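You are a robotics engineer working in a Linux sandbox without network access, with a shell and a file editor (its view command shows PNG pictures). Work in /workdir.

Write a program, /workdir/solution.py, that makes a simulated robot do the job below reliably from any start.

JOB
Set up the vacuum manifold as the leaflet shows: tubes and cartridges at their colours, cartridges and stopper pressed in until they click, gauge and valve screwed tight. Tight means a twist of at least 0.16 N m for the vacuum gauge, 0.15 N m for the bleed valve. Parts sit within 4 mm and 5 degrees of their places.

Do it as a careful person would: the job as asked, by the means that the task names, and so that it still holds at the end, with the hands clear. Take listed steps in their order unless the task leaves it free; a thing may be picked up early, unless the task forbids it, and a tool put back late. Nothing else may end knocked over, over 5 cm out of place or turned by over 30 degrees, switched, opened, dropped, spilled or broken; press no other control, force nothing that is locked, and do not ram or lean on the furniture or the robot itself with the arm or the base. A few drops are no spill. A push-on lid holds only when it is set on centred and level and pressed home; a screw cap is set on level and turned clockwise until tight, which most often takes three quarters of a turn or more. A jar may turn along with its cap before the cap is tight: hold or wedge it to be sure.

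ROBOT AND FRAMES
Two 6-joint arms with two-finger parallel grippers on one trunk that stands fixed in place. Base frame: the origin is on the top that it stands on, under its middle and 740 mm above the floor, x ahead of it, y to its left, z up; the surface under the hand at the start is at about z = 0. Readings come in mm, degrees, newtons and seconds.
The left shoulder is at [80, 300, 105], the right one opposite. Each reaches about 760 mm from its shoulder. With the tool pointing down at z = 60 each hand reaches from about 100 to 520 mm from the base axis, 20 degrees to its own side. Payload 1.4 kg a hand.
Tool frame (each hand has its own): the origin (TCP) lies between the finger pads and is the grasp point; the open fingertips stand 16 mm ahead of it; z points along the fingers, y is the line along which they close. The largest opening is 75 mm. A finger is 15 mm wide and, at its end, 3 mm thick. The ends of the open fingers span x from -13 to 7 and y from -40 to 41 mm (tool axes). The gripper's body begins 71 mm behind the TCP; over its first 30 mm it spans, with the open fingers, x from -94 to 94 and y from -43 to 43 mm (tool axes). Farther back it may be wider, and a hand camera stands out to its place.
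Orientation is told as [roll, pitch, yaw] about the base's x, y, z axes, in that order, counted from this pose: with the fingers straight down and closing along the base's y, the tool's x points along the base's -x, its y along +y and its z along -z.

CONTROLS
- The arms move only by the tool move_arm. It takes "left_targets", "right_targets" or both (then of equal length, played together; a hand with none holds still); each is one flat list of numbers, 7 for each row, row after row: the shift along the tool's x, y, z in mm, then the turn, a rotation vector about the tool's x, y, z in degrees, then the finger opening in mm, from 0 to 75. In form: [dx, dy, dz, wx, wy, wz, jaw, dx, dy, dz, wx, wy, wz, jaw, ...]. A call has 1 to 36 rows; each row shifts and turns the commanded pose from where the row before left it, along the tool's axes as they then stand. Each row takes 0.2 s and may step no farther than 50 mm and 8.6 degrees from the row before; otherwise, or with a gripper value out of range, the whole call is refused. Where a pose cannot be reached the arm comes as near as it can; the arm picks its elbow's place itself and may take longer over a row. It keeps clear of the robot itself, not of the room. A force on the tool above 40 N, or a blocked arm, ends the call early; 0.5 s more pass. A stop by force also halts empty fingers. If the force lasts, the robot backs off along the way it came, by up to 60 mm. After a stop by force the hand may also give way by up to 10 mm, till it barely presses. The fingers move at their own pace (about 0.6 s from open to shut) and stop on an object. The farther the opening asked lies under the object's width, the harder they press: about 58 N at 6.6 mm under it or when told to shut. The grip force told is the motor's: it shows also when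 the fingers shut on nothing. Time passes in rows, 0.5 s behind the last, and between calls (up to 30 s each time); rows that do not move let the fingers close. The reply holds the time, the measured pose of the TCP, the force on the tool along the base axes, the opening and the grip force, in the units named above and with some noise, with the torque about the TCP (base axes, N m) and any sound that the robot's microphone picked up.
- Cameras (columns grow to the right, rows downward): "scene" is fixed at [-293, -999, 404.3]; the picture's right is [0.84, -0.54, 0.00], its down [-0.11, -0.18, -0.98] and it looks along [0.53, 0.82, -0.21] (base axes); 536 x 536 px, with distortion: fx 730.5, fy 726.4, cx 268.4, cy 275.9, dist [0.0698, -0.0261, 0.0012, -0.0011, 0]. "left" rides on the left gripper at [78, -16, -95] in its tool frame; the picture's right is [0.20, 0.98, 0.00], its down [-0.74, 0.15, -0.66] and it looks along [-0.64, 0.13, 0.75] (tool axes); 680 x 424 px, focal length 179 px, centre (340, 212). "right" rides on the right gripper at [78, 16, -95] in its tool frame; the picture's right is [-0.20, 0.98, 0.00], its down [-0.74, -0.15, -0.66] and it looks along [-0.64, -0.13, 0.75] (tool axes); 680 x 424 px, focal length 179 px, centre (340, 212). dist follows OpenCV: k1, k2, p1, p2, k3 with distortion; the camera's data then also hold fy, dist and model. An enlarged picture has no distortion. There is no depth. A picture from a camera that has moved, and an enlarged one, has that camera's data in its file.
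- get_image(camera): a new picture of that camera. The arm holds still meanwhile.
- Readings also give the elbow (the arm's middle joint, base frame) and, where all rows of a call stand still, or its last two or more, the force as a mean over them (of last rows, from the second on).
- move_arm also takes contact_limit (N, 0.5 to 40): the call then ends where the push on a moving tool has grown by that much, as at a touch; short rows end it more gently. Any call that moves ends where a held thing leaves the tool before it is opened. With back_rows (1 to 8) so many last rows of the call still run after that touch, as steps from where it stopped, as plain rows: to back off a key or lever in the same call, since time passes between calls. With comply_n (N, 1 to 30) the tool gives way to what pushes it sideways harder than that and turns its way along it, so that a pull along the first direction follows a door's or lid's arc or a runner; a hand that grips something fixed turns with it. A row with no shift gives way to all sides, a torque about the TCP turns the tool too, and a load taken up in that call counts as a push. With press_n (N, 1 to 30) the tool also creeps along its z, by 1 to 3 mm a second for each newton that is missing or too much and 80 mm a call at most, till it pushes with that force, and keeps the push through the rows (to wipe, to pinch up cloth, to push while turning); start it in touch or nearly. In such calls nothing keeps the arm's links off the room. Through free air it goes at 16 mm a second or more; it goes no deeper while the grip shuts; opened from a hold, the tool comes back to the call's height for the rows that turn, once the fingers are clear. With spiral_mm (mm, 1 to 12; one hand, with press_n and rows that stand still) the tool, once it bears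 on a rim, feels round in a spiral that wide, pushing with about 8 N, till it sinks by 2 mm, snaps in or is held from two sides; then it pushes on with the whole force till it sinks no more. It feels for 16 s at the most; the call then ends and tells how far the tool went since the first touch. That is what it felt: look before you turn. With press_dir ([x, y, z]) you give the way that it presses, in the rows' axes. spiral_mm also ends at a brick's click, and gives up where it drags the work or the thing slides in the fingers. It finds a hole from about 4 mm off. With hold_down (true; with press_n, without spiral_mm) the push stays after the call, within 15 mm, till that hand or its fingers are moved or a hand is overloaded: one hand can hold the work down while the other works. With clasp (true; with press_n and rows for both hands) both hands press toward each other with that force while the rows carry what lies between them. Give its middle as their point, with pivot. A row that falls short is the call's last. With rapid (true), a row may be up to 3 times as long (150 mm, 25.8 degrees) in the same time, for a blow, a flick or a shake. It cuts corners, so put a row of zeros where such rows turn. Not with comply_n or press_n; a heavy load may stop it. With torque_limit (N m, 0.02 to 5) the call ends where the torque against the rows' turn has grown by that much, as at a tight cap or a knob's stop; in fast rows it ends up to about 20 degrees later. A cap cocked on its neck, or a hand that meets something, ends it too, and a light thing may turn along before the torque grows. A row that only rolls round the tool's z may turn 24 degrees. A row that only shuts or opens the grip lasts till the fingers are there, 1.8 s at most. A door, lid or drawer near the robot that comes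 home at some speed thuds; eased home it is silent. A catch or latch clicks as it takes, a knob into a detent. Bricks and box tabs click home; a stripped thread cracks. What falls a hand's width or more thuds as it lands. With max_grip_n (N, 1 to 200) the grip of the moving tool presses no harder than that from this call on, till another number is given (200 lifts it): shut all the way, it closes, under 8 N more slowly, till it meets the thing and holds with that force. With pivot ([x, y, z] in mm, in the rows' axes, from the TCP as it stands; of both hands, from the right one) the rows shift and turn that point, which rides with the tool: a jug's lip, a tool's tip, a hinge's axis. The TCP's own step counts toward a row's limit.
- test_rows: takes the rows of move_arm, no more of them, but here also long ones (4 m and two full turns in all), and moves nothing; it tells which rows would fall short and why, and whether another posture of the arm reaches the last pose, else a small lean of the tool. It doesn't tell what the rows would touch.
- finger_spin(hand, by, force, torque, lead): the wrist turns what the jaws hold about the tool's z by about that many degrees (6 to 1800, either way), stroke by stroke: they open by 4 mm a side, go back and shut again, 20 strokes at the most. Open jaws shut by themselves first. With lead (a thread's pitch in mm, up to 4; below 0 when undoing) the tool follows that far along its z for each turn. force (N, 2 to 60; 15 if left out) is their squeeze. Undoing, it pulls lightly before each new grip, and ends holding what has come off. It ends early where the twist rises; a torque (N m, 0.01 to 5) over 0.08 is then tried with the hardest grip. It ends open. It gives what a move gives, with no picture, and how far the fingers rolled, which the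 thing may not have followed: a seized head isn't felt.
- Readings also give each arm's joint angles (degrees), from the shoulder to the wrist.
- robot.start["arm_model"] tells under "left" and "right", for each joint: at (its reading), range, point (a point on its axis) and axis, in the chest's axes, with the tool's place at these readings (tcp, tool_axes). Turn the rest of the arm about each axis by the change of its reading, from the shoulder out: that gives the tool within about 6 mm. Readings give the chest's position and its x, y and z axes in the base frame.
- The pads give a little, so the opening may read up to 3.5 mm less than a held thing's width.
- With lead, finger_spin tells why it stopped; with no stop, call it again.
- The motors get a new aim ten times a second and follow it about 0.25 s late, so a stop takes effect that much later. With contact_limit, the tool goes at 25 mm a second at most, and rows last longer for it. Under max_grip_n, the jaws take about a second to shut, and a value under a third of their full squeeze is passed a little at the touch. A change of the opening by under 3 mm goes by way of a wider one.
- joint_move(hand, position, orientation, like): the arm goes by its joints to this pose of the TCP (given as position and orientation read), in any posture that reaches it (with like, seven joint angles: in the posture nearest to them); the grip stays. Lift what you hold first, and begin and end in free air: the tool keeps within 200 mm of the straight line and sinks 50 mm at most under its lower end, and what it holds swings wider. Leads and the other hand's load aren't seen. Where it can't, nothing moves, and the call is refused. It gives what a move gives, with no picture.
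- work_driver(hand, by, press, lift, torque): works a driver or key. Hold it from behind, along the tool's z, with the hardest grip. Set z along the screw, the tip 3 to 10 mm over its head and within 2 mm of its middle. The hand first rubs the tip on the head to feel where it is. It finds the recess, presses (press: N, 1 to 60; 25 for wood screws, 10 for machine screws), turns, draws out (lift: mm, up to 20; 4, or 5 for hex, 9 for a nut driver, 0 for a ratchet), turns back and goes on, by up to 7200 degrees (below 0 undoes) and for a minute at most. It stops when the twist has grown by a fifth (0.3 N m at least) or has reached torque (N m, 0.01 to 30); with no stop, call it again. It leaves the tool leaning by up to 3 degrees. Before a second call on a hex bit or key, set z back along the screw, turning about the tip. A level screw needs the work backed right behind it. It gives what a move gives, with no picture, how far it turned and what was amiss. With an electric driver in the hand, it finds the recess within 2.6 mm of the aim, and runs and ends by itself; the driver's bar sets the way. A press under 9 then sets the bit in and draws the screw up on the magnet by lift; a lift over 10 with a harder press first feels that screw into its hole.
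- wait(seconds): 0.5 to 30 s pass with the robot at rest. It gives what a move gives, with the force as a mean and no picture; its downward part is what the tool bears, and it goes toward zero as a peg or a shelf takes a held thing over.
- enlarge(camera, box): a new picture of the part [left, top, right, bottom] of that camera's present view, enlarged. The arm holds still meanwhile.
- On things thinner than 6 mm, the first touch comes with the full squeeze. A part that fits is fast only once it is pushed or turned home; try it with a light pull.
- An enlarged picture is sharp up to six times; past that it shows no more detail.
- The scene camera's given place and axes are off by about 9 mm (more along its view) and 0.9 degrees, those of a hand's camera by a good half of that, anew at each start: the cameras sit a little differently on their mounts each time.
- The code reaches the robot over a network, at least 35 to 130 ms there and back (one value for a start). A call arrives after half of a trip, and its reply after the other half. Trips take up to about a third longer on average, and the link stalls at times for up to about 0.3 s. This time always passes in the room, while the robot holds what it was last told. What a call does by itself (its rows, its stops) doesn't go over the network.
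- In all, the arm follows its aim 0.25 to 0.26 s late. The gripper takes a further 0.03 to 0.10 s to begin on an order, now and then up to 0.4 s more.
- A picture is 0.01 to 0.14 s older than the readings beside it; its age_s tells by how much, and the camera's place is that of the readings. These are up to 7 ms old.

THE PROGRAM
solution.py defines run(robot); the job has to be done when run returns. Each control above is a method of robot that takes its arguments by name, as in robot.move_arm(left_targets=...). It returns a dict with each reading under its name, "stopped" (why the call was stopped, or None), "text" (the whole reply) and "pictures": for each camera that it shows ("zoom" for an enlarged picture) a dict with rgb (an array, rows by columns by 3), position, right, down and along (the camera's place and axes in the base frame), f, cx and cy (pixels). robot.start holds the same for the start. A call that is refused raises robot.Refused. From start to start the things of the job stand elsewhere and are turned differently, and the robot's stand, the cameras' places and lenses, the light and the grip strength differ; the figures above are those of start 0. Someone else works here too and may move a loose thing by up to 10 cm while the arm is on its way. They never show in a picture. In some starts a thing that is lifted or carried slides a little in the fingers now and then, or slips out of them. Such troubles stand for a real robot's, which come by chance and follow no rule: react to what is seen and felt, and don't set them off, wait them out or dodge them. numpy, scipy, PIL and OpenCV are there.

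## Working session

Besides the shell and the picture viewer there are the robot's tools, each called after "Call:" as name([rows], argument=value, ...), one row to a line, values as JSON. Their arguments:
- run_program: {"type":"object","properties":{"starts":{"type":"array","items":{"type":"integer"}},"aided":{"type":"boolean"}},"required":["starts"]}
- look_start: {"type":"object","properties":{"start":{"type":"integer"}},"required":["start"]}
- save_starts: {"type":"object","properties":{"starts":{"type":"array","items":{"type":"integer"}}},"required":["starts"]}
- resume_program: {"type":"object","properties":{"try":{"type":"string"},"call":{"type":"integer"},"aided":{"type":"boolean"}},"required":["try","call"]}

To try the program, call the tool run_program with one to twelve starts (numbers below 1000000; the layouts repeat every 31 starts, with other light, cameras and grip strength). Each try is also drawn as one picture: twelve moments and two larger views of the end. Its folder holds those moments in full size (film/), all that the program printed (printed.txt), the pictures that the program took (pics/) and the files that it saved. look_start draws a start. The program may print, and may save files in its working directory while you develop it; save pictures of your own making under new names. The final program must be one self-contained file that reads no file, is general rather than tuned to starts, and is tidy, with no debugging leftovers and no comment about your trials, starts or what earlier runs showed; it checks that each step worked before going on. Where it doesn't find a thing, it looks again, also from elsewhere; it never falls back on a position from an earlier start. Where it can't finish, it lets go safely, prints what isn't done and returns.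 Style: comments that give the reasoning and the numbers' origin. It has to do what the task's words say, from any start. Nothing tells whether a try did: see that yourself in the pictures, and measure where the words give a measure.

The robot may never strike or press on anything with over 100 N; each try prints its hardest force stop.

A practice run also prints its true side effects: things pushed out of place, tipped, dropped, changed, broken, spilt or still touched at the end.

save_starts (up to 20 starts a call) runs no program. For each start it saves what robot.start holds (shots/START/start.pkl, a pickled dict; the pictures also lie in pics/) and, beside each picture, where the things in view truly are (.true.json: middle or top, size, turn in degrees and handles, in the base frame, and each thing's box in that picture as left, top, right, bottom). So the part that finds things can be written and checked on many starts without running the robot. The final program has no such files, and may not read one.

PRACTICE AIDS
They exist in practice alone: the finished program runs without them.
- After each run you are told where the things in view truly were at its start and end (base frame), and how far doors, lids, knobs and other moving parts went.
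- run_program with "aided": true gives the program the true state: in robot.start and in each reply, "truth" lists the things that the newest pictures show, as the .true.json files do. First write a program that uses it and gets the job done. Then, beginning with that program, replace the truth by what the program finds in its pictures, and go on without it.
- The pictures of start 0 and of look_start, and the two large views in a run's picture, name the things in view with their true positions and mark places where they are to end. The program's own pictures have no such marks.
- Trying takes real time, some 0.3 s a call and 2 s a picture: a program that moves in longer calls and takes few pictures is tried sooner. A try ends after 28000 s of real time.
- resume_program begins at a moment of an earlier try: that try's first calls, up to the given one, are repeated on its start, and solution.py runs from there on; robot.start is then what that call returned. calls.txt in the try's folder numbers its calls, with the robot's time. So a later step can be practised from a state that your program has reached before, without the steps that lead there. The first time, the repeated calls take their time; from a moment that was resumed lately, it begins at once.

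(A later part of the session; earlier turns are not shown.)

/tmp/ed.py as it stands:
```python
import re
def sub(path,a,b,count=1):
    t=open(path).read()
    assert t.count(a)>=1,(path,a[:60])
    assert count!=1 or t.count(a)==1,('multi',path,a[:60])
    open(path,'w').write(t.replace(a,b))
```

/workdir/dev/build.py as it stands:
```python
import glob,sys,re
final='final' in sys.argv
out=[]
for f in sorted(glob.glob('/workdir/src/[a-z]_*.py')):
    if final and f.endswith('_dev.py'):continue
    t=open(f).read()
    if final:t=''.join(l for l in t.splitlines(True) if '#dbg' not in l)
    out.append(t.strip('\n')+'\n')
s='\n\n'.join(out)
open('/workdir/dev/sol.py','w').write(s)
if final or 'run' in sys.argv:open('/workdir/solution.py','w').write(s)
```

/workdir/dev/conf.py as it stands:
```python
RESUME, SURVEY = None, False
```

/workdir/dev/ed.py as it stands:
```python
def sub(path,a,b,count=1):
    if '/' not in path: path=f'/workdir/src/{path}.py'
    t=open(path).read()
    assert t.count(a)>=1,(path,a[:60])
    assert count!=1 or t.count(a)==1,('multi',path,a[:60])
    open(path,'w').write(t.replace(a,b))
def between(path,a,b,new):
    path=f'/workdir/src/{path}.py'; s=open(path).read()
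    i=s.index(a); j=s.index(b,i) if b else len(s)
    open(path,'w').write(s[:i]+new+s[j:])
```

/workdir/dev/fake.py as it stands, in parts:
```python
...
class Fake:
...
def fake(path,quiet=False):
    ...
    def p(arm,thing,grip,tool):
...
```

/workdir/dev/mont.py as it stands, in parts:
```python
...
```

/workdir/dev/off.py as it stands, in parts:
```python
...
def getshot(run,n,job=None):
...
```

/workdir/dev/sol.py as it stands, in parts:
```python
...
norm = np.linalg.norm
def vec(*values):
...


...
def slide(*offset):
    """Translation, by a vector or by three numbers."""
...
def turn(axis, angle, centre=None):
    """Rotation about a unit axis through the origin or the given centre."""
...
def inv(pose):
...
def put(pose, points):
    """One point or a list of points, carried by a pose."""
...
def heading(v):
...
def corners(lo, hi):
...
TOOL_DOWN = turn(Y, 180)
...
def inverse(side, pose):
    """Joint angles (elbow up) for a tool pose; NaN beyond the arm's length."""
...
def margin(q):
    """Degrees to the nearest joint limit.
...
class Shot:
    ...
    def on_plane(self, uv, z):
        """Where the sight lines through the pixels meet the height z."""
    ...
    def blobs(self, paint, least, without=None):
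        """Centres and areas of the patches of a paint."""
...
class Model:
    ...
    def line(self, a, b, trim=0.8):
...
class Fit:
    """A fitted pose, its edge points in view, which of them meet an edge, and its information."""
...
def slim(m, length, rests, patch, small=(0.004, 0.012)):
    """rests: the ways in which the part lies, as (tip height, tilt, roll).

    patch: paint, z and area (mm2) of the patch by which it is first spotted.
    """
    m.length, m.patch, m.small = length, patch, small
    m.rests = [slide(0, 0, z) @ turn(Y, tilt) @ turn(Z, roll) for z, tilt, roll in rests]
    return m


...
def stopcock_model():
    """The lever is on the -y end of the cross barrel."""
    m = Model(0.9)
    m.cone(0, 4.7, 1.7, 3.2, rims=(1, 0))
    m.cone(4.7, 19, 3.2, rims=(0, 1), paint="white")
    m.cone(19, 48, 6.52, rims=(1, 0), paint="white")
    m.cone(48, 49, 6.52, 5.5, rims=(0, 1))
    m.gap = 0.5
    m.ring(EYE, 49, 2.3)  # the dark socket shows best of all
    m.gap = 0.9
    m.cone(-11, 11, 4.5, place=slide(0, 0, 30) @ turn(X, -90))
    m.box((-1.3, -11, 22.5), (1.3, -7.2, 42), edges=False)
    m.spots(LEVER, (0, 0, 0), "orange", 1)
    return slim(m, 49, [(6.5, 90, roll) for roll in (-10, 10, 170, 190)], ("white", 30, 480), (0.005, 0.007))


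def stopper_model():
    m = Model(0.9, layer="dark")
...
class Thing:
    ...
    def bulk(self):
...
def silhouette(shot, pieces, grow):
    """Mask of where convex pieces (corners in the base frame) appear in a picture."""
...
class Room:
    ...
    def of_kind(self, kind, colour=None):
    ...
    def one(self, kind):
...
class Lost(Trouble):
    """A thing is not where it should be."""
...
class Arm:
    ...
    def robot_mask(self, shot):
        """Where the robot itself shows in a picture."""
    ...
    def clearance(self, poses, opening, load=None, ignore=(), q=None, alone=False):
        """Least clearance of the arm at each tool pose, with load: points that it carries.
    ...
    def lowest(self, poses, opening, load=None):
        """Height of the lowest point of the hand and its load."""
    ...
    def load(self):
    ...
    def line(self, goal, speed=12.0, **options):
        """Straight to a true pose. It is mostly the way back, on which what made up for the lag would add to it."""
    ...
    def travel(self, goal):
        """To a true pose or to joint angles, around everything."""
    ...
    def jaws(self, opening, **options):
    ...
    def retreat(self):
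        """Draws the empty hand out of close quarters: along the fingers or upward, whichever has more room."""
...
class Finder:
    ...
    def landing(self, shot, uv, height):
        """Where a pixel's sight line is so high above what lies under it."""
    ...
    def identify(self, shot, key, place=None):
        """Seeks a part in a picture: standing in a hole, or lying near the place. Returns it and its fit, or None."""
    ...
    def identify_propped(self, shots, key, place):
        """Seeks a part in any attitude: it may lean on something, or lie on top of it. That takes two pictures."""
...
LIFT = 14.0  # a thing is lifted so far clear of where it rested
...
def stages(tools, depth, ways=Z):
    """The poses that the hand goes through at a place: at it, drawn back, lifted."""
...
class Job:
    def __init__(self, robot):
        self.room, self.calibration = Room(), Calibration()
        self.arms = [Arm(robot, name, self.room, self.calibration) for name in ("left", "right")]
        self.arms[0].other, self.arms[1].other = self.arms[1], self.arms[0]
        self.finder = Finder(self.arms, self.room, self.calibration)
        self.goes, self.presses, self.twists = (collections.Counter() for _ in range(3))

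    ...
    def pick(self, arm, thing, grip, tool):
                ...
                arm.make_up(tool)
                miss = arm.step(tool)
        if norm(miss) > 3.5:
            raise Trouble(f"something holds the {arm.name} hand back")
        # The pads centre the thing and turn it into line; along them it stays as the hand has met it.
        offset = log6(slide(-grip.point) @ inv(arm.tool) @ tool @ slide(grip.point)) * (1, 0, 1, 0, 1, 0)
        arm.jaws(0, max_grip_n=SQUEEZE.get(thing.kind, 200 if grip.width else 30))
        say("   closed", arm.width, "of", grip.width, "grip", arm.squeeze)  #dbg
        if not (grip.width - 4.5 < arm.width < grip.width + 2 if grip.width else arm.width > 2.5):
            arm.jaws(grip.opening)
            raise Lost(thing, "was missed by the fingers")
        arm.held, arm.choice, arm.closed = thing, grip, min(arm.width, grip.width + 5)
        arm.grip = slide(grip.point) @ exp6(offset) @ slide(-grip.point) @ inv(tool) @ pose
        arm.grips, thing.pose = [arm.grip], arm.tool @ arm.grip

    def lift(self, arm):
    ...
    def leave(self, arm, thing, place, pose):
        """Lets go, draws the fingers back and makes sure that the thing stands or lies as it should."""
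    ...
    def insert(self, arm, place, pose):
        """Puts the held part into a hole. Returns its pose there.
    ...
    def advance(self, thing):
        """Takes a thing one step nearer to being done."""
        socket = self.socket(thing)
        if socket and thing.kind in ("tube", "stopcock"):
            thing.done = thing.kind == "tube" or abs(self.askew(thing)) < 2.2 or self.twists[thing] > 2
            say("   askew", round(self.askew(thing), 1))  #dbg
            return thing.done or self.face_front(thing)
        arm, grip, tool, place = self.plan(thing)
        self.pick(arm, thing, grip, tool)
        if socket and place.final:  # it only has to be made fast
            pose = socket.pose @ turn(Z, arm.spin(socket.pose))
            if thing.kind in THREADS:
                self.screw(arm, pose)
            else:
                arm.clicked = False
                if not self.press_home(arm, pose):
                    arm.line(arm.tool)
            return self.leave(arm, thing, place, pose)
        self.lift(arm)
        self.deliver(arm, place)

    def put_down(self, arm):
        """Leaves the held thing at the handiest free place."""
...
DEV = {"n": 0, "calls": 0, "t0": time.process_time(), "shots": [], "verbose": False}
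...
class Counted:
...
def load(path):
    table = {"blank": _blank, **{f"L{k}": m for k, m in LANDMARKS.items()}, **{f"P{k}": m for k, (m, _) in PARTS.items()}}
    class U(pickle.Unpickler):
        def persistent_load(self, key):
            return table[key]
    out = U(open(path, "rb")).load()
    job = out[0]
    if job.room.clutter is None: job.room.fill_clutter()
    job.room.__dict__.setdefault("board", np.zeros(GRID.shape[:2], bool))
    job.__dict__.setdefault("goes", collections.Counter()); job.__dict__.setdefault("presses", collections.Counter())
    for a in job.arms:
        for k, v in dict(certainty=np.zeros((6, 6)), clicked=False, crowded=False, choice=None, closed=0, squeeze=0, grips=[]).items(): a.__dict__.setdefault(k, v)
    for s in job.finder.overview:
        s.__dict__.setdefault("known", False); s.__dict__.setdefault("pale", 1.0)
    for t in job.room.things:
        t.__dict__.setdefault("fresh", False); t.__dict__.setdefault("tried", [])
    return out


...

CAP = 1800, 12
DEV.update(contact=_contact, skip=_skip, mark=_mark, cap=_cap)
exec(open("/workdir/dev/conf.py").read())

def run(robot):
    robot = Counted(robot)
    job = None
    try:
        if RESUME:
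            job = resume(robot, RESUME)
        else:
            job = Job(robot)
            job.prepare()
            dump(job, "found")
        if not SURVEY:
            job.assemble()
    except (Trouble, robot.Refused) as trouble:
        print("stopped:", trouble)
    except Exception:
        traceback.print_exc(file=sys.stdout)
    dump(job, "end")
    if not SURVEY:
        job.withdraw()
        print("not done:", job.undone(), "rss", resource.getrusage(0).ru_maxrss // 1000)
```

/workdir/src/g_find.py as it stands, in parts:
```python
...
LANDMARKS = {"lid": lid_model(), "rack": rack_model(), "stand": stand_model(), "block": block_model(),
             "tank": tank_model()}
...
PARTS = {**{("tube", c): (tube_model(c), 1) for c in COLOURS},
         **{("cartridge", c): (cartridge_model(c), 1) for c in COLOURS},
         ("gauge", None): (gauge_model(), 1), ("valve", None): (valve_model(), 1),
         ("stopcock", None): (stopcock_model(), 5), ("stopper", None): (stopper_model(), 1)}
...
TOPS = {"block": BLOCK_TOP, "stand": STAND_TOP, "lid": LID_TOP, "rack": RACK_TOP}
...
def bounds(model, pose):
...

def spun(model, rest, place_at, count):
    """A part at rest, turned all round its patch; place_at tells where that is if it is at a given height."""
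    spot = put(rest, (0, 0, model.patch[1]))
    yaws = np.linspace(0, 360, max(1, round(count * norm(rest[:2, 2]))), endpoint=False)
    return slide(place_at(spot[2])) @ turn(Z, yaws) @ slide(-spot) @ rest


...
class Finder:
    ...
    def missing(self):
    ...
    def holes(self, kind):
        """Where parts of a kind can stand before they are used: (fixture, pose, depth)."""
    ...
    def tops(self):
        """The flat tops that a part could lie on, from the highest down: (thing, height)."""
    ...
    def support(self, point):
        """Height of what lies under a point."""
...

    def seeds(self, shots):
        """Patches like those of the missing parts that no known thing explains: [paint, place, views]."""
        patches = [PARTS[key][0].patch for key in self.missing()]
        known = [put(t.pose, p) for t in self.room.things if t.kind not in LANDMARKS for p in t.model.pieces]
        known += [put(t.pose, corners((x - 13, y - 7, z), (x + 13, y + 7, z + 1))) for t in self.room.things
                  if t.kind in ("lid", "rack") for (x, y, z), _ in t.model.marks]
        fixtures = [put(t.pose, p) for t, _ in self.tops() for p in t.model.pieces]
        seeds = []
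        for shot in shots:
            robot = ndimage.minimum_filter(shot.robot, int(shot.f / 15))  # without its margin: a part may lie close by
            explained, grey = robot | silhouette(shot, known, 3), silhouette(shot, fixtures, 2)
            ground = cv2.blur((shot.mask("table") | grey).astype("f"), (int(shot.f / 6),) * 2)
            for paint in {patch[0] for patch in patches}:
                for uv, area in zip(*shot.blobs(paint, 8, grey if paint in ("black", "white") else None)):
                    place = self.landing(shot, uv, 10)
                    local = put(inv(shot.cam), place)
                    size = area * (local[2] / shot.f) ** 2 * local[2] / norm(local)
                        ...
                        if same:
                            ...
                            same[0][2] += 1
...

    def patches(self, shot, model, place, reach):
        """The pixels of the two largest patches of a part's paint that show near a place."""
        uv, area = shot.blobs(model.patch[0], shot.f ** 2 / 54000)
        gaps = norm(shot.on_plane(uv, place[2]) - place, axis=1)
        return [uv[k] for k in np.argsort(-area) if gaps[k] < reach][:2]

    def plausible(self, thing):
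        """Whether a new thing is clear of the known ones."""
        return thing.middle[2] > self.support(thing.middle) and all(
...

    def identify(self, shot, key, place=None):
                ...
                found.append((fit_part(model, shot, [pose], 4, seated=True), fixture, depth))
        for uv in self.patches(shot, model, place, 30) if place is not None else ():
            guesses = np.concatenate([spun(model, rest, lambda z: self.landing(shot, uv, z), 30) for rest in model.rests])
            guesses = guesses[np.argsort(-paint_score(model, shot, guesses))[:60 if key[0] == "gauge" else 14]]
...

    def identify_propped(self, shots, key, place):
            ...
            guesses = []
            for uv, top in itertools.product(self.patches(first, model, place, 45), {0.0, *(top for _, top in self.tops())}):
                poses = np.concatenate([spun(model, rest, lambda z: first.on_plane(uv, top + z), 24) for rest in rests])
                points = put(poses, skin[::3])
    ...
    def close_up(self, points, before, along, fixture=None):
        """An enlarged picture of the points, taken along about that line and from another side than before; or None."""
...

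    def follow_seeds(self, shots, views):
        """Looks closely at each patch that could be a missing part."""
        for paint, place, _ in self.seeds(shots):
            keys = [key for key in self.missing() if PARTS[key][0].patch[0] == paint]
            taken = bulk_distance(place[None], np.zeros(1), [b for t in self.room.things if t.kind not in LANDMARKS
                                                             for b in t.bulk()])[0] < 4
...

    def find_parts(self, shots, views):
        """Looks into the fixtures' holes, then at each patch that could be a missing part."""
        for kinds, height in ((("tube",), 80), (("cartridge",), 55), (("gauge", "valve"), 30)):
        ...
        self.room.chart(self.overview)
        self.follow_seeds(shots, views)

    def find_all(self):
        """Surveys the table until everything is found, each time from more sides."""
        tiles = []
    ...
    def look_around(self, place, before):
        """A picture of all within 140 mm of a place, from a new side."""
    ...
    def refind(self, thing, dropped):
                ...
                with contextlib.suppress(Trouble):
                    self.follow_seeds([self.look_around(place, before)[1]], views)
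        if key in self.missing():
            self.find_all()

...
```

View /tmp/w/m.png

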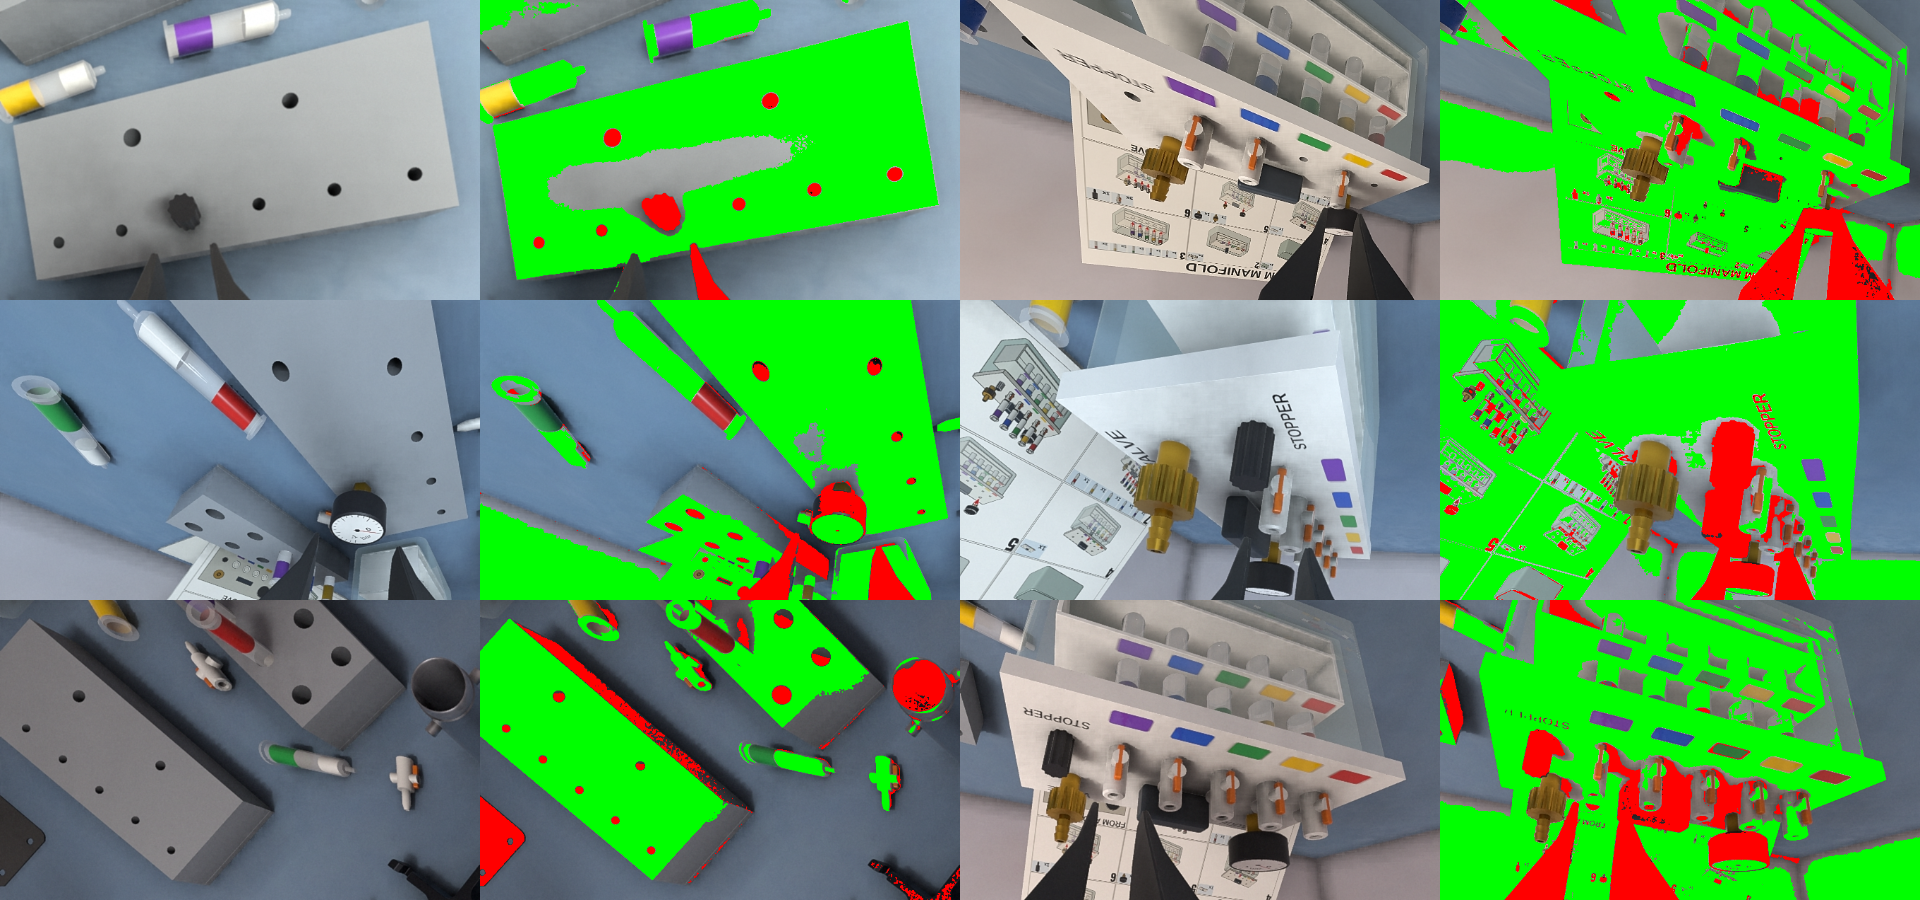

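```bash
cd /workdir; grep -n "\.patch\b\|\.patch\[\|spun(\|self.patches(\|follow_seeds(\|\.seeds(" src/*.py dev/fake.py; cat > /tmp/w/e2.py <<'EOF'
import sys; sys.path.insert(0,'/workdir/dev')
from ed import *
sub('c_parts','''    patch: paint, z and area (mm2) of the patch by which it is first spotted.
    """
    m.length, m.patch, m.small = length, patch, small
''','''    patch: paint, z and area (mm2) of the patch by which it is first spotted.
    """
    m.length, m.small = length, small
    m.patches = [(patch[0], patch[1] * Z, patch[2])] * 2  # on the table, and on top of a pale fixture
''')
sub('c_parts','''    return slim(m, 49, [(6.5, 90, roll) for roll in (-10, 10, 170, 190)], ("white", 30, 480), (0.005, 0.007))
''','''    slim(m, 49, [(6.5, 90, roll) for roll in (-10, 10, 170, 190)], ("white", 30, 480), (0.005, 0.007))
    m.patches[1] = "orange", vec(0, -9.3, 34), 55
    return m
''')
sub('g_find','''def spun(model, rest, place_at, count):
    """A part at rest, turned all round its patch; place_at tells where that is if it is at a given height."""
    spot = put(rest, (0, 0, model.patch[1]))
''','''def spun(patch, rest, place_at, count):
    """A part at rest, turned all round a patch of it; place_at tells where that is if it is at a given height."""
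    spot = put(rest, patch[1])
''')
between('g_find','    def seeds(self, shots):','        seeds = []\n','''    def markings(self):
        """What could be taken for a part on top of the fixtures: their labels, handles and the stand's wide holes."""
        pieces = [put(t.pose, corners((x - 13, y - 7, z), (x + 13, y + 7, z + 1))) for t in self.room.things
                  if t.kind in ("lid", "rack") for (x, y, z), _ in t.model.marks]
        pieces += [put(t.pose, p) for t, _ in self.tops() for p in t.model.pieces if p[:, 2].min() > TOPS[t.kind] - 1]
        return pieces + [put(pose, corners((-9, -9, depth), (9, 9, depth + 1)))
                         for _, pose, depth in self.holes("tube") + self.holes("cartridge")]

    def seeds(self, shots, raised):
        """Patches like those of the missing parts that no known thing explains: [paint, place, views].

        On the table, black and white do not count where a fixture shows. Raised, only the fixtures' tops count.
        """
        patches = [PARTS[key][0].patches[raised] for key in self.missing()]
        known = [put(t.pose, p) for t in self.room.things if t.kind not in LANDMARKS for p in t.model.pieces]
        known += self.markings()
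        fixtures = [put(t.pose, p) for t, _ in self.tops() for p in t.model.pieces]
        faces = [put(t.pose, corners((*-half, TOPS[t.kind]), (*half, TOPS[t.kind] + 20)))
                 for t, _ in self.tops() for half in [t.model.bulk[0][1][:2]]]
''')
sub('g_find','''            for paint in {patch[0] for patch in patches}:
                for uv, area in zip(*shot.blobs(paint, 8, grey if paint in ("black", "white") else None)):
''','''            for paint in {patch[0] for patch in patches}:
                without = grey if paint in ("black", "white") else None
                for uv, area in zip(*shot.blobs(paint, 8, explained | ~silhouette(shot, faces, 0) if raised else without)):
''')
between('g_find','    def patches(self, shot, model, place, reach):','    def plausible','''    def patches(self, shot, model, place, reach):
        """The two largest patches of a part's paint that show near a place: (patch, pixel)."""
        patch = model.patches[int(self.support(place) > 0)]
        uv, area = shot.blobs(patch[0], shot.f ** 2 / 54000 * min(patch[2] / 300, 1))
        gaps = norm(shot.on_plane(uv, place[2]) - place, axis=1)
        return [(patch, uv[k]) for k in np.argsort(-area) if gaps[k] < reach][:2]

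''')
sub('g_find','''        for uv in self.patches(shot, model, place, 30) if place is not None else ():
            guesses = np.concatenate([spun(model, rest,''','''        for patch, uv in self.patches(shot, model, place, 30) if place is not None else ():
            guesses = np.concatenate([spun(patch, rest,''')
sub('g_find','''            for uv, top in itertools.product(self.patches(first, model, place, 45), {0.0, *(top for _, top in self.tops())}):
                poses = np.concatenate([spun(model, rest,''','''            heights = {0.0, *(top for _, top in self.tops())}
            for (patch, uv), top in itertools.product(self.patches(first, model, place, 45), heights):
                poses = np.concatenate([spun(patch, rest,''')
sub('g_find','''    def follow_seeds(self, shots, views):
        """Looks closely at each patch that could be a missing part."""
        for paint, place, _ in self.seeds(shots):
            keys = [key for key in self.missing() if PARTS[key][0].patch[0] == paint]
''','''    def follow_seeds(self, shots, views, raised=False):
        """Looks closely at each patch that could be a missing part."""
        for paint, place, _ in self.seeds(shots, raised):
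            keys = [key for key in self.missing() if PARTS[key][0].patches[raised][0] == paint]
''')
sub('g_find','''    def find_parts(self, shots, views):
''','''    def search_tops(self, views):
        """Looks down on one fixture after the other, for a part that has fallen onto it."""
        for fixture, _ in self.tops():
            points, before = bounds(fixture.model, fixture.pose), []
            for _ in range(views):
                shot = self.close_up(points, before, -Z, fixture) if self.missing() else None
                if shot:
                    shot.robot = self.arms[shot.side < 0].robot_mask(shot)
                    self.follow_seeds([shot], views, raised=True)

    def find_parts(self, shots, views):
''')
sub('g_find','''        self.follow_seeds(shots, views)

    def find_all''','''        self.follow_seeds(shots, views)
        self.search_tops(views - 1)

    def find_all''')
sub('g_find','''                    self.follow_seeds([self.look_around(place, before)[1]], views)
''','''                    shot = self.look_around(place, before)[1]
                    self.follow_seeds([shot], views)
                    self.follow_seeds([shot], views, raised=True)
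''')
sub('j_job','''        if not (grip.width - 4.5 < arm.width < grip.width + 2 if grip.width else arm.width > 2.5):
''','''        narrow = thing.kind == "stopcock" and grip.lying and 9 < arm.width < 15
        self.narrow[thing] += narrow
        if narrow and self.narrow[thing] > 1:  # the pads meet its body each time: it is balanced on its barrel's bare end
            rise = self.finder.support(thing.middle) + 11 - put(pose, 30 * Z)[2]
            pose = slide(0, 0, rise) @ pose @ turn(Z, 90 * np.sign(pose[2, 0]))
        elif not (grip.width - 4.5 < arm.width < grip.width + 2 if grip.width else arm.width > 2.5):
''')
sub('j_job','self.goes, self.presses, self.twists = (collections.Counter() for _ in range(3))','self.goes, self.presses, self.twists, self.narrow = (collections.Counter() for _ in range(4))')
sub('j_job','''            return self.leave(arm, thing, place, pose)
        self.lift(arm)
''','''            return self.leave(arm, thing, place, pose)
        if self.narrow[thing] > 1 and not place.final:  # it may be held a quarter turn from what was planned
            place.pose = place.pose @ turn(Z, heading((inv(grip.pose) @ arm.grip)[:3, 0]))
        self.lift(arm)
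''')
EOF
python3 /tmp/w/e2.py; python3 dev/build.py; sed -n '/def seeds/,/def patches/p' src/g_find.py; cat dev/fake.py
```

```text
src/c_parts.py:92:    m.length, m.patch, m.small = length, patch, small
src/g_find.py:84:def spun(model, rest, place_at, count):
src/g_find.py:86:    spot = put(rest, (0, 0, model.patch[1]))
src/g_find.py:451:        patches = [PARTS[key][0].patch for key in self.missing()]
src/g_find.py:480:        uv, area = shot.blobs(model.patch[0], shot.f ** 2 / 54000)
src/g_find.py:496:        for uv in self.patches(shot, model, place, 30) if place is not None else ():
src/g_find.py:497:            guesses = np.concatenate([spun(model, rest, lambda z: self.landing(shot, uv, z), 30) for rest in model.rests])
src/g_find.py:517:            for uv, top in itertools.product(self.patches(first, model, place, 45), {0.0, *(top for _, top in self.tops())}):
src/g_find.py:518:                poses = np.concatenate([spun(model, rest, lambda z: first.on_plane(uv, top + z), 24) for rest in rests])
src/g_find.py:588:    def follow_seeds(self, shots, views):
src/g_find.py:590:        for paint, place, _ in self.seeds(shots):
src/g_find.py:591:            keys = [key for key in self.missing() if PARTS[key][0].patch[0] == paint]
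src/g_find.py:606:        self.follow_seeds(shots, views)
src/g_find.py:696:                    self.follow_seeds([self.look_around(place, before)[1]], views)
    def seeds(self, shots, raised):
        """Patches like those of the missing parts that no known thing explains: [paint, place, views].

        On the table, black and white do not count where a fixture shows. Raised, only the fixtures' tops count.
        """
        patches = [PARTS[key][0].patches[raised] for key in self.missing()]
        known = [put(t.pose, p) for t in self.room.things if t.kind not in LANDMARKS for p in t.model.pieces]
        known += self.markings()
        fixtures = [put(t.pose, p) for t, _ in self.tops() for p in t.model.pieces]
        faces = [put(t.pose, corners((*-half, TOPS[t.kind]), (*half, TOPS[t.kind] + 20)))
                 for t, _ in self.tops() for half in [t.model.bulk[0][1][:2]]]
        seeds = []
        for shot in shots:
            robot = ndimage.minimum_filter(shot.robot, int(shot.f / 15))  # without its margin: a part may lie close by
            explained, grey = robot | silhouette(shot, known, 3), silhouette(shot, fixtures, 2)
            ground = cv2.blur((shot.mask("table") | grey).astype("f"), (int(shot.f / 6),) * 2)
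            for paint in {patch[0] for patch in patches}:
                without = grey if paint in ("black", "white") else None
                for uv, area in zip(*shot.blobs(paint, 8, explained | ~silhouette(shot, faces, 0) if raised else without)):
                    place = self.landing(shot, uv, 10)
                    local = put(inv(shot.cam), place)
                    size = area * (local[2] / shot.f) ** 2 * local[2] / norm(local)
                    if (any(p == paint and 0.3 < size / usual < 2 for p, _, usual in patches)
                            and not shot.sample(explained, uv) and shot.sample(ground, uv) > 0.35
                            and norm(local) < 2.2 * shot.cam[2, 3] and self.room.open_at(place)):
                        same = [s for s in seeds if s[0] == paint and norm(s[1] - place) < 17]
                        if same:
                            same[0][1] += (place - same[0][1]) / (same[0][2] + 1)
                            same[0][2] += 1
                        else:
                            seeds.append([paint, place, 1])
            shot.cache.clear()
        return sorted(seeds, key=lambda s: -s[2])

    def patches(self, shot, model, place, reach):
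"""Kinematic dry run of the job on a found.pkl: vision stubbed."""
import sys; sys.path.insert(0,'/workdir/dev')
from off import *
import os,time,traceback
os.makedirs('/tmp/w/fake',exist_ok=True); os.chdir('/tmp/w/fake')
class Refused(Exception): pass
class Fake:
    Refused=Refused; start={}
    def __init__(s,job):
        s.job=job; s.pose={a.name:a.command for a in job.arms}; s.w={a.name:a.width for a in job.arms}; s.strokes=0; s.rows=0
    def move_arm(s,**kw):
        name='left' if 'left_targets' in kw else 'right'; rows=np.reshape(kw[name+'_targets'],(-1,7)); stopped=None
        arm=[a for a in s.job.arms if a.name==name][0]
        assert len(rows)<=36
        if 'torque_limit' in kw:
            s.strokes+=1
            if s.strokes%11==0: rows=rows[:3]; stopped='torque'
        for r in rows:
            assert norm(r[:3])<=50 and norm(r[3:6])<=8.6,r
            nxt=s.pose[name]@exp6(np.r_[r[:3],np.radians(r[3:6])]); s.rows+=1
            if margin(inverse(arm.side,nxt))<-10:
                print('   UNREACHABLE',DEV['calls'],inverse(arm.side,s.pose[name]),[f.name for f in traceback.extract_stack()[-8:-2]],nxt[:3,3].round(),margin(inverse(arm.side,s.pose[name]))); stopped='out of reach'; break
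            s.pose[name]=nxt
        s.w[name]=rows[-1,6] if rows[-1,6]>0 else getattr(s,'width',0)
        out=dict(stopped=stopped,text='heard: snap' if arm.held is not None and arm.held.kind in('stopper','cartridge') and s.snap else '',time=0)
        for a in s.job.arms:
            p=s.pose[a.name]; q=np.nan_to_num(inverse(a.side,p))
            out.update({a.name+'_position':p[:3,3],a.name+'_orientation':Rotation.from_matrix((p@inv(TOOL_DOWN))[:3,:3]).as_euler('xyz',degrees=True),
              a.name+'_joint angles':np.insert(q,2,0),a.name+'_width':s.w[a.name],a.name+'_grasp_force':50,a.name+'_contact_force':[0,0,0],a.name+'_ft_torque':[0,0,.4]})
        return out
    snap=True
def fake(path,quiet=False):
    job=load(path)[0]; DEV['calls']=0
    open('say.txt','w').close()
    if job.finder.overview and 'found' in path: job.room.chart(job.finder.overview)
    f=Fake(job); r=Counted(f)
    for a in job.arms: a.robot=r; a.note=lambda *a: None
    F=job.finder; job.twists=collections.Counter()
    F.check=lambda *a,**k: True; F.check_grip=lambda *a,**k: True; F.check_large=lambda arm,t,*a: Fit(t.pose); F.take_aim=lambda arm,seat,pose: pose
    F.came_along=lambda *a: False; F.refind=lambda *a: None; F.acquaint=lambda *a: None; F.missing=lambda: []
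    pick=job.pick
    def p(arm,thing,grip,tool):
        f.width=(grip.width or 15)-1; c=DEV.get('cost',(0,))[0]
        if not quiet or c>10: print(f"  {DEV['calls']} {thing.name} cost {c:.1f} {arm.name} slant {grip.slant:.0f} w {grip.width:.0f} at",thing.middle.round())
        DEV['cost']=(0,)
        return pick(arm,thing,grip,tool)
    job.pick=p
    DEV['mark']=lambda *a: None; sol.dump=lambda *a,**k: None
    t=time.time()
    try:
        [a.choose_aside() for a in job.arms]; job.assemble(); job.withdraw()
    except Trouble as e: print('STOP',e)
    print(path.split('/')[-2],'calls',DEV['calls'],'rows',f.rows,'cpu',round(time.time()-t))
    return job
if __name__=='__main__':
    for r in sys.argv[1:]:
        if r!='-q': fake('/workdir/runs/'+r+('' if r.endswith('pkl') else '/found.pkl'),'-q' in sys.argv)
```

```bash
cd /workdir; cat > /tmp/w/e3.py <<'EOF'
import sys; sys.path.insert(0,'/workdir/dev')
from ed import *
between('g_find','    def markings(self):','        seeds = []\n','''    def dark_spots(self):
        """What could be taken for a black part on a fixture: the lid's and the rack's handles, the stand's wide holes."""
        handles = [put(t.pose, p) for t, _ in self.tops() for p in t.model.pieces if p[:, 2].min() > TOPS[t.kind] - 1]
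        return handles + [put(pose, corners((-9, -9, depth), (9, 9, depth + 1)))
                          for _, pose, depth in self.holes("tube") + self.holes("cartridge")]

    def seeds(self, shots, raised):
        """Patches like those of the missing parts that no known thing explains: [paint, place, views].

        A fixture's top is white and its sides can be black: these paints count only beside it or, if raised, on its top.
        """
        patches = [PARTS[key][0].patches[raised] for key in self.missing()]
        known = [put(t.pose, p) for t in self.room.things if t.kind not in LANDMARKS for p in t.model.pieces]
        known += [put(t.pose, corners((x - 13, y - 7, z), (x + 13, y + 7, z + 1))) for t in self.room.things
                  if t.kind in ("lid", "rack") for (x, y, z), _ in t.model.marks] + self.dark_spots() * raised
        fixtures = [put(t.pose, p) for t, _ in self.tops() for p in t.model.pieces]
        faces = [put(t.pose, corners((*-half, TOPS[t.kind]), (*half, TOPS[t.kind] + 20)))
                 for t, _ in self.tops() for half in [t.model.bulk[0][1][:2]]]
''')
sub('g_find','''                without = grey if paint in ("black", "white") else None
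                for uv, area in zip(*shot.blobs(paint, 8, explained | ~silhouette(shot, faces, 0) if raised else without)):
                    place = self.landing(shot, uv, 10)
''','''                without = explained | ~silhouette(shot, faces, 0) if raised else grey & (paint in ("black", "white"))
                for uv, area in zip(*shot.blobs(paint, 8, without)):
                    place = self.landing(shot, uv, 16 if raised else 10)
''')
sub('g_find','shot.f ** 2 / 54000 * min(patch[2] / 300, 1))','shot.f ** 2 / 54000)')
sub('y_dev','''    for t in job.room.things:
        t.__dict__''','''    for k in ("twists", "narrow"): job.__dict__.setdefault(k, collections.Counter())
    for t in job.room.things:
        t.__dict__''')
sub('z_dev','CAP = 1800, 12','''STRESS = {}
_real_deliver = Job.deliver


def _deliver(self, arm, place):
    thing = arm.held
    if thing.kind in STRESS and not arm.choice.makeshift:
        fixture = self.room.one(STRESS[thing.kind])
        count, top = 3000, fixture.pose[2, 3] + TOPS[fixture.kind]
        r = arm.random.uniform(-1, 1, (5, count))
        middle = put(arm.grip, put(inv(thing.pose), thing.middle))
        tools = turn(Z, 180 * r[0]) @ turn(X, 20 * r[1]) @ turn(Y, 60 * r[2]) @ TOOL_DOWN
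        spots = put(fixture.pose, np.c_[r[3:].T * (fixture.model.bulk[0][1][:2] - 20), 0 * r[0]])
        tools[:, :3, 3] = spots - tools[:, :3, :3] @ middle
        tools[:, 2, 3] += top + 9 - arm.lowest(tools, arm.choice.opening, arm.load)
        tools = tools[margin(inverse(arm.side, stages(tools, 0)[:3])).min(0) > 6]
        tools = tools[np.argsort(put(tools, middle)[:, 2])][:300]
        for tool in tools[arm.clearance(tools, arm.choice.opening, arm.load) > 8][:1] if len(tools) else ():
            arm.travel(slide(0, 0, LIFT) @ tool)
            arm.line(tool)
            del STRESS[thing.kind]
            arm.held = None
            arm.jaws(arm.choice.opening)
            arm.line(arm.tool @ slide(0, 0, -40))
            print(DEV["calls"], "TEST DROP", thing.name, "on", fixture.kind, thing.middle.round())
            thing.pose = slide(-35, 45, 0) @ thing.pose
            raise Lost(thing, "test drop", dropped=True)
    return _real_deliver(self, arm, place)


Job.deliver = _deliver
CAP = 2000, 18''')
sub('z_dev','''    job = None
    try:
''','''    job = None
    for number, plan_ in DROPS.items():
        other = pickle.load(open(f"/workdir/shots/{number}/start.pkl", "rb"))
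        if abs(other["pictures"]["scene"]["rgb"].astype(float) - robot.start["pictures"]["scene"]["rgb"]).mean() < 6:
            STRESS.update(plan_)
            print("stress", number, STRESS)
    try:
''')
open('/workdir/dev/conf.py','w').write('''RESUME, SURVEY = None, False
DROPS = {52: dict(gauge="block", stopcock="block", stopper="lid"), 58: dict(valve="lid", stopper="block", stopcock="lid"), 59: dict(gauge="block", cartridge="block", tube="block", stopcock="stand")}
''')
EOF
python3 /tmp/w/e3.py; python3 dev/build.py run; cat > /tmp/w/t2.py <<'EOF'
import sys; sys.path.insert(0,'/workdir/dev')
from off import *
import os; os.chdir('/tmp/w/fake')
# raised seeds on a stored picture: forget the stopper / gauge that stand on the block
for run,kinds in (('028_start10',('stopper',)),('028_start14',('gauge',)),('028_start18',('stopcock','stopper','gauge'))):
    R='/workdir/runs/'+run
    n=int([n for n in sorted(os.listdir(R+'/fit')) if 'block' in n][-1][:4])
    job=load(R+'/found.pkl')[0]; F=job.finder
    s=getshot(R,n); s.robot=np.zeros(s.rgb.shape[:2],bool)
    print(run,[ (t.kind,t.middle.round()) for t in job.room.things if t.kind in kinds+('block',)])
    job.room.things=[t for t in job.room.things if t.kind not in kinds]
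    for raised in (False,True): print(raised,F.seeds([s],raised))
    for paint,place,_ in F.seeds([s],True):
        for k in kinds: 
            r=F.identify(s,(k,None),place); print('  ',k,place,r and (r[0].middle,r[0].seat and r[0].seat.kind,r[1].good))
EOF
python3 /tmp/w/t2.py
```

```text
028_start10 [('block', array([ 262., -184.,    1.])), ('stopper', array([ 133., -362.,    7.]))]
False [['black', array([ 196.9, -175.9,   10. ]), 1]]
True [['black', array([ 237.4, -162.1,   40.7]), 1]]
   stopper [ 237.4 -162.1   40.7] (array([ 236.6, -163. ,   27.2]), 'block', np.float64(0.8504672897196262))
028_start14 [('block', array([223., 185.,   1.])), ('gauge', array([297., 214.,  15.]))]
False []
True [['black', array([242.4, 231.7,  41. ]), 1]]
   gauge [242.4 231.7  41. ] (array([245.2, 231.3,  40.3]), 'block', np.float64(0.8885135135135135))
028_start18 [('block', array([199., 182.,   1.])), ('gauge', array([222., 227.,  41.])), ('stopcock', array([260., 156.,   7.])), ('stopcock', array([358., -16.,   6.])), ('stopper', array([96., 36.,  7.])), ('stopcock', array([167., 546.,   7.])), ('stopcock', array([358., 324.,   7.])), ('stopcock', array([138., 392.,   7.]))]
False [['white', array([311.2, 184.1,  10. ]), 1], ['white', array([357.8, -13.6,  10. ]), 1]]
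True []
```

Call:
save_starts(starts=[52,58,59,45])

```text
shots/52: start.pkl, pics/000_scene.true.json, pics/000_right.true.json, pics/000_left.true.json
shots/58: start.pkl, pics/000_scene.true.json, pics/000_right.true.json, pics/000_left.true.json
shots/59: start.pkl, pics/000_scene.true.json, pics/000_right.true.json, pics/000_left.true.json
shots/45: start.pkl, pics/000_scene.true.json, pics/000_right.true.json, pics/000_left.true.json
```

```bash
cd /workdir; (timeout 250 python3 dev/fake.py -q 028_start16 > /tmp/w/f3.txt 2>&1 &); cat > /tmp/w/t3.py <<'EOF'
import sys; sys.path.insert(0,'/workdir/dev')
from off import *
import os; os.chdir('/tmp/w/fake')
P={n:pickle.load(open(f'/workdir/shots/{n}/start.pkl','rb'))['pictures']['scene']['rgb'].astype(float) for n in (21,22,23,24,26,45,52,58,59)}
print([(a,b,round(abs(P[a]-P[b]).mean())) for a in (52,58,59) for b in P if a!=b])
R='/workdir/runs/028_start14'
n=int([n for n in sorted(os.listdir(R+'/fit')) if 'block' in n][-1][:4])
job=load(R+'/found.pkl')[0]; F=job.finder
s=getshot(R,n)
job.room.things=[t for t in job.room.things if t.kind not in ('gauge',)]+[]
job.room.things.remove(job.room.one('stopcock'))
F.close_up=lambda *a,**k: s
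F.search_tops(1); print(F.missing(), job.room.one('gauge').middle)
print(F.identify_propped([s,s],('stopcock',None),vec(240,200,34)))
# the test drop and the barrel-up hold, kinematically
import fake
sol.STRESS.update(gauge='block',stopcock='block',stopper='lid')
try:
    job=load(R+'/found.pkl')[0]; f=fake.Fake(job); r=Counted(f)
    for a in job.arms: a.robot=r; a.note=lambda *a: None
    F=job.finder
    F.check=lambda *a,**k: True; F.check_grip=lambda *a,**k: True; F.check_large=lambda arm,t,*a: Fit(t.pose); F.take_aim=lambda arm,seat,pose: pose
    F.came_along=lambda *a: False
    lid=job.room.one('lid'); lid.pose=job.room.one('tank').pose@slide(0,0,115); lid.done=True
    t=job.room.of_kind('stopcock')[1]; f.width=12
    for k in range(5):
        try: job.advance(t); print('advanced',t.middle,t.pose[:3,1],t.seat and t.seat.kind)
        except Trouble as e:
            print('T',e)
            for a in job.arms: a.retreat()
        if t.seat is lid: break
except Exception: 
    import traceback; traceback.print_exc()
EOF
timeout 250 python3 /tmp/w/t3.py; sleep 45; tail -4 /tmp/w/f3.txt
```

```text
[(52, 21, 60), (52, 22, 61), (52, 23, 52), (52, 24, 59), (52, 26, 55), (52, 45, 45), (52, 58, 54), (52, 59, 61), (58, 21, 67), (58, 22, 67), (58, 23, 57), (58, 24, 60), (58, 26, 60), (58, 45, 48), (58, 52, 54), (58, 59, 63), (59, 21, 76), (59, 22, 70), (59, 23, 65), (59, 24, 57), (59, 26, 71), (59, 45, 55), (59, 52, 61), (59, 58, 63)]
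[('stopcock', None)] [245.2 231.3  40.3]
None
advanced [318.2  36.2   6.8] [-0.1 -1.  -0. ] None
T the stopcock was missed by the fingers
38 TEST DROP stopcock on block [199.  92.  44.]
T the stopcock test drop
advanced [248.3 550.2 138.5] [1. 0. 0.] lid
```

```bash
cd /workdir; sleep 30; tail -3 /tmp/w/f3.txt; pkill -f fake.py; python3 dev/build.py run; rm -rf src_045; cp -r src src_045
```

```text
  624 blue cartridge cost 17.9 right slant 0 w 0 at [377. 200.   9.]
the blue cartridge has clicked
028_start16 calls 663 rows 3357 cpu 62
```

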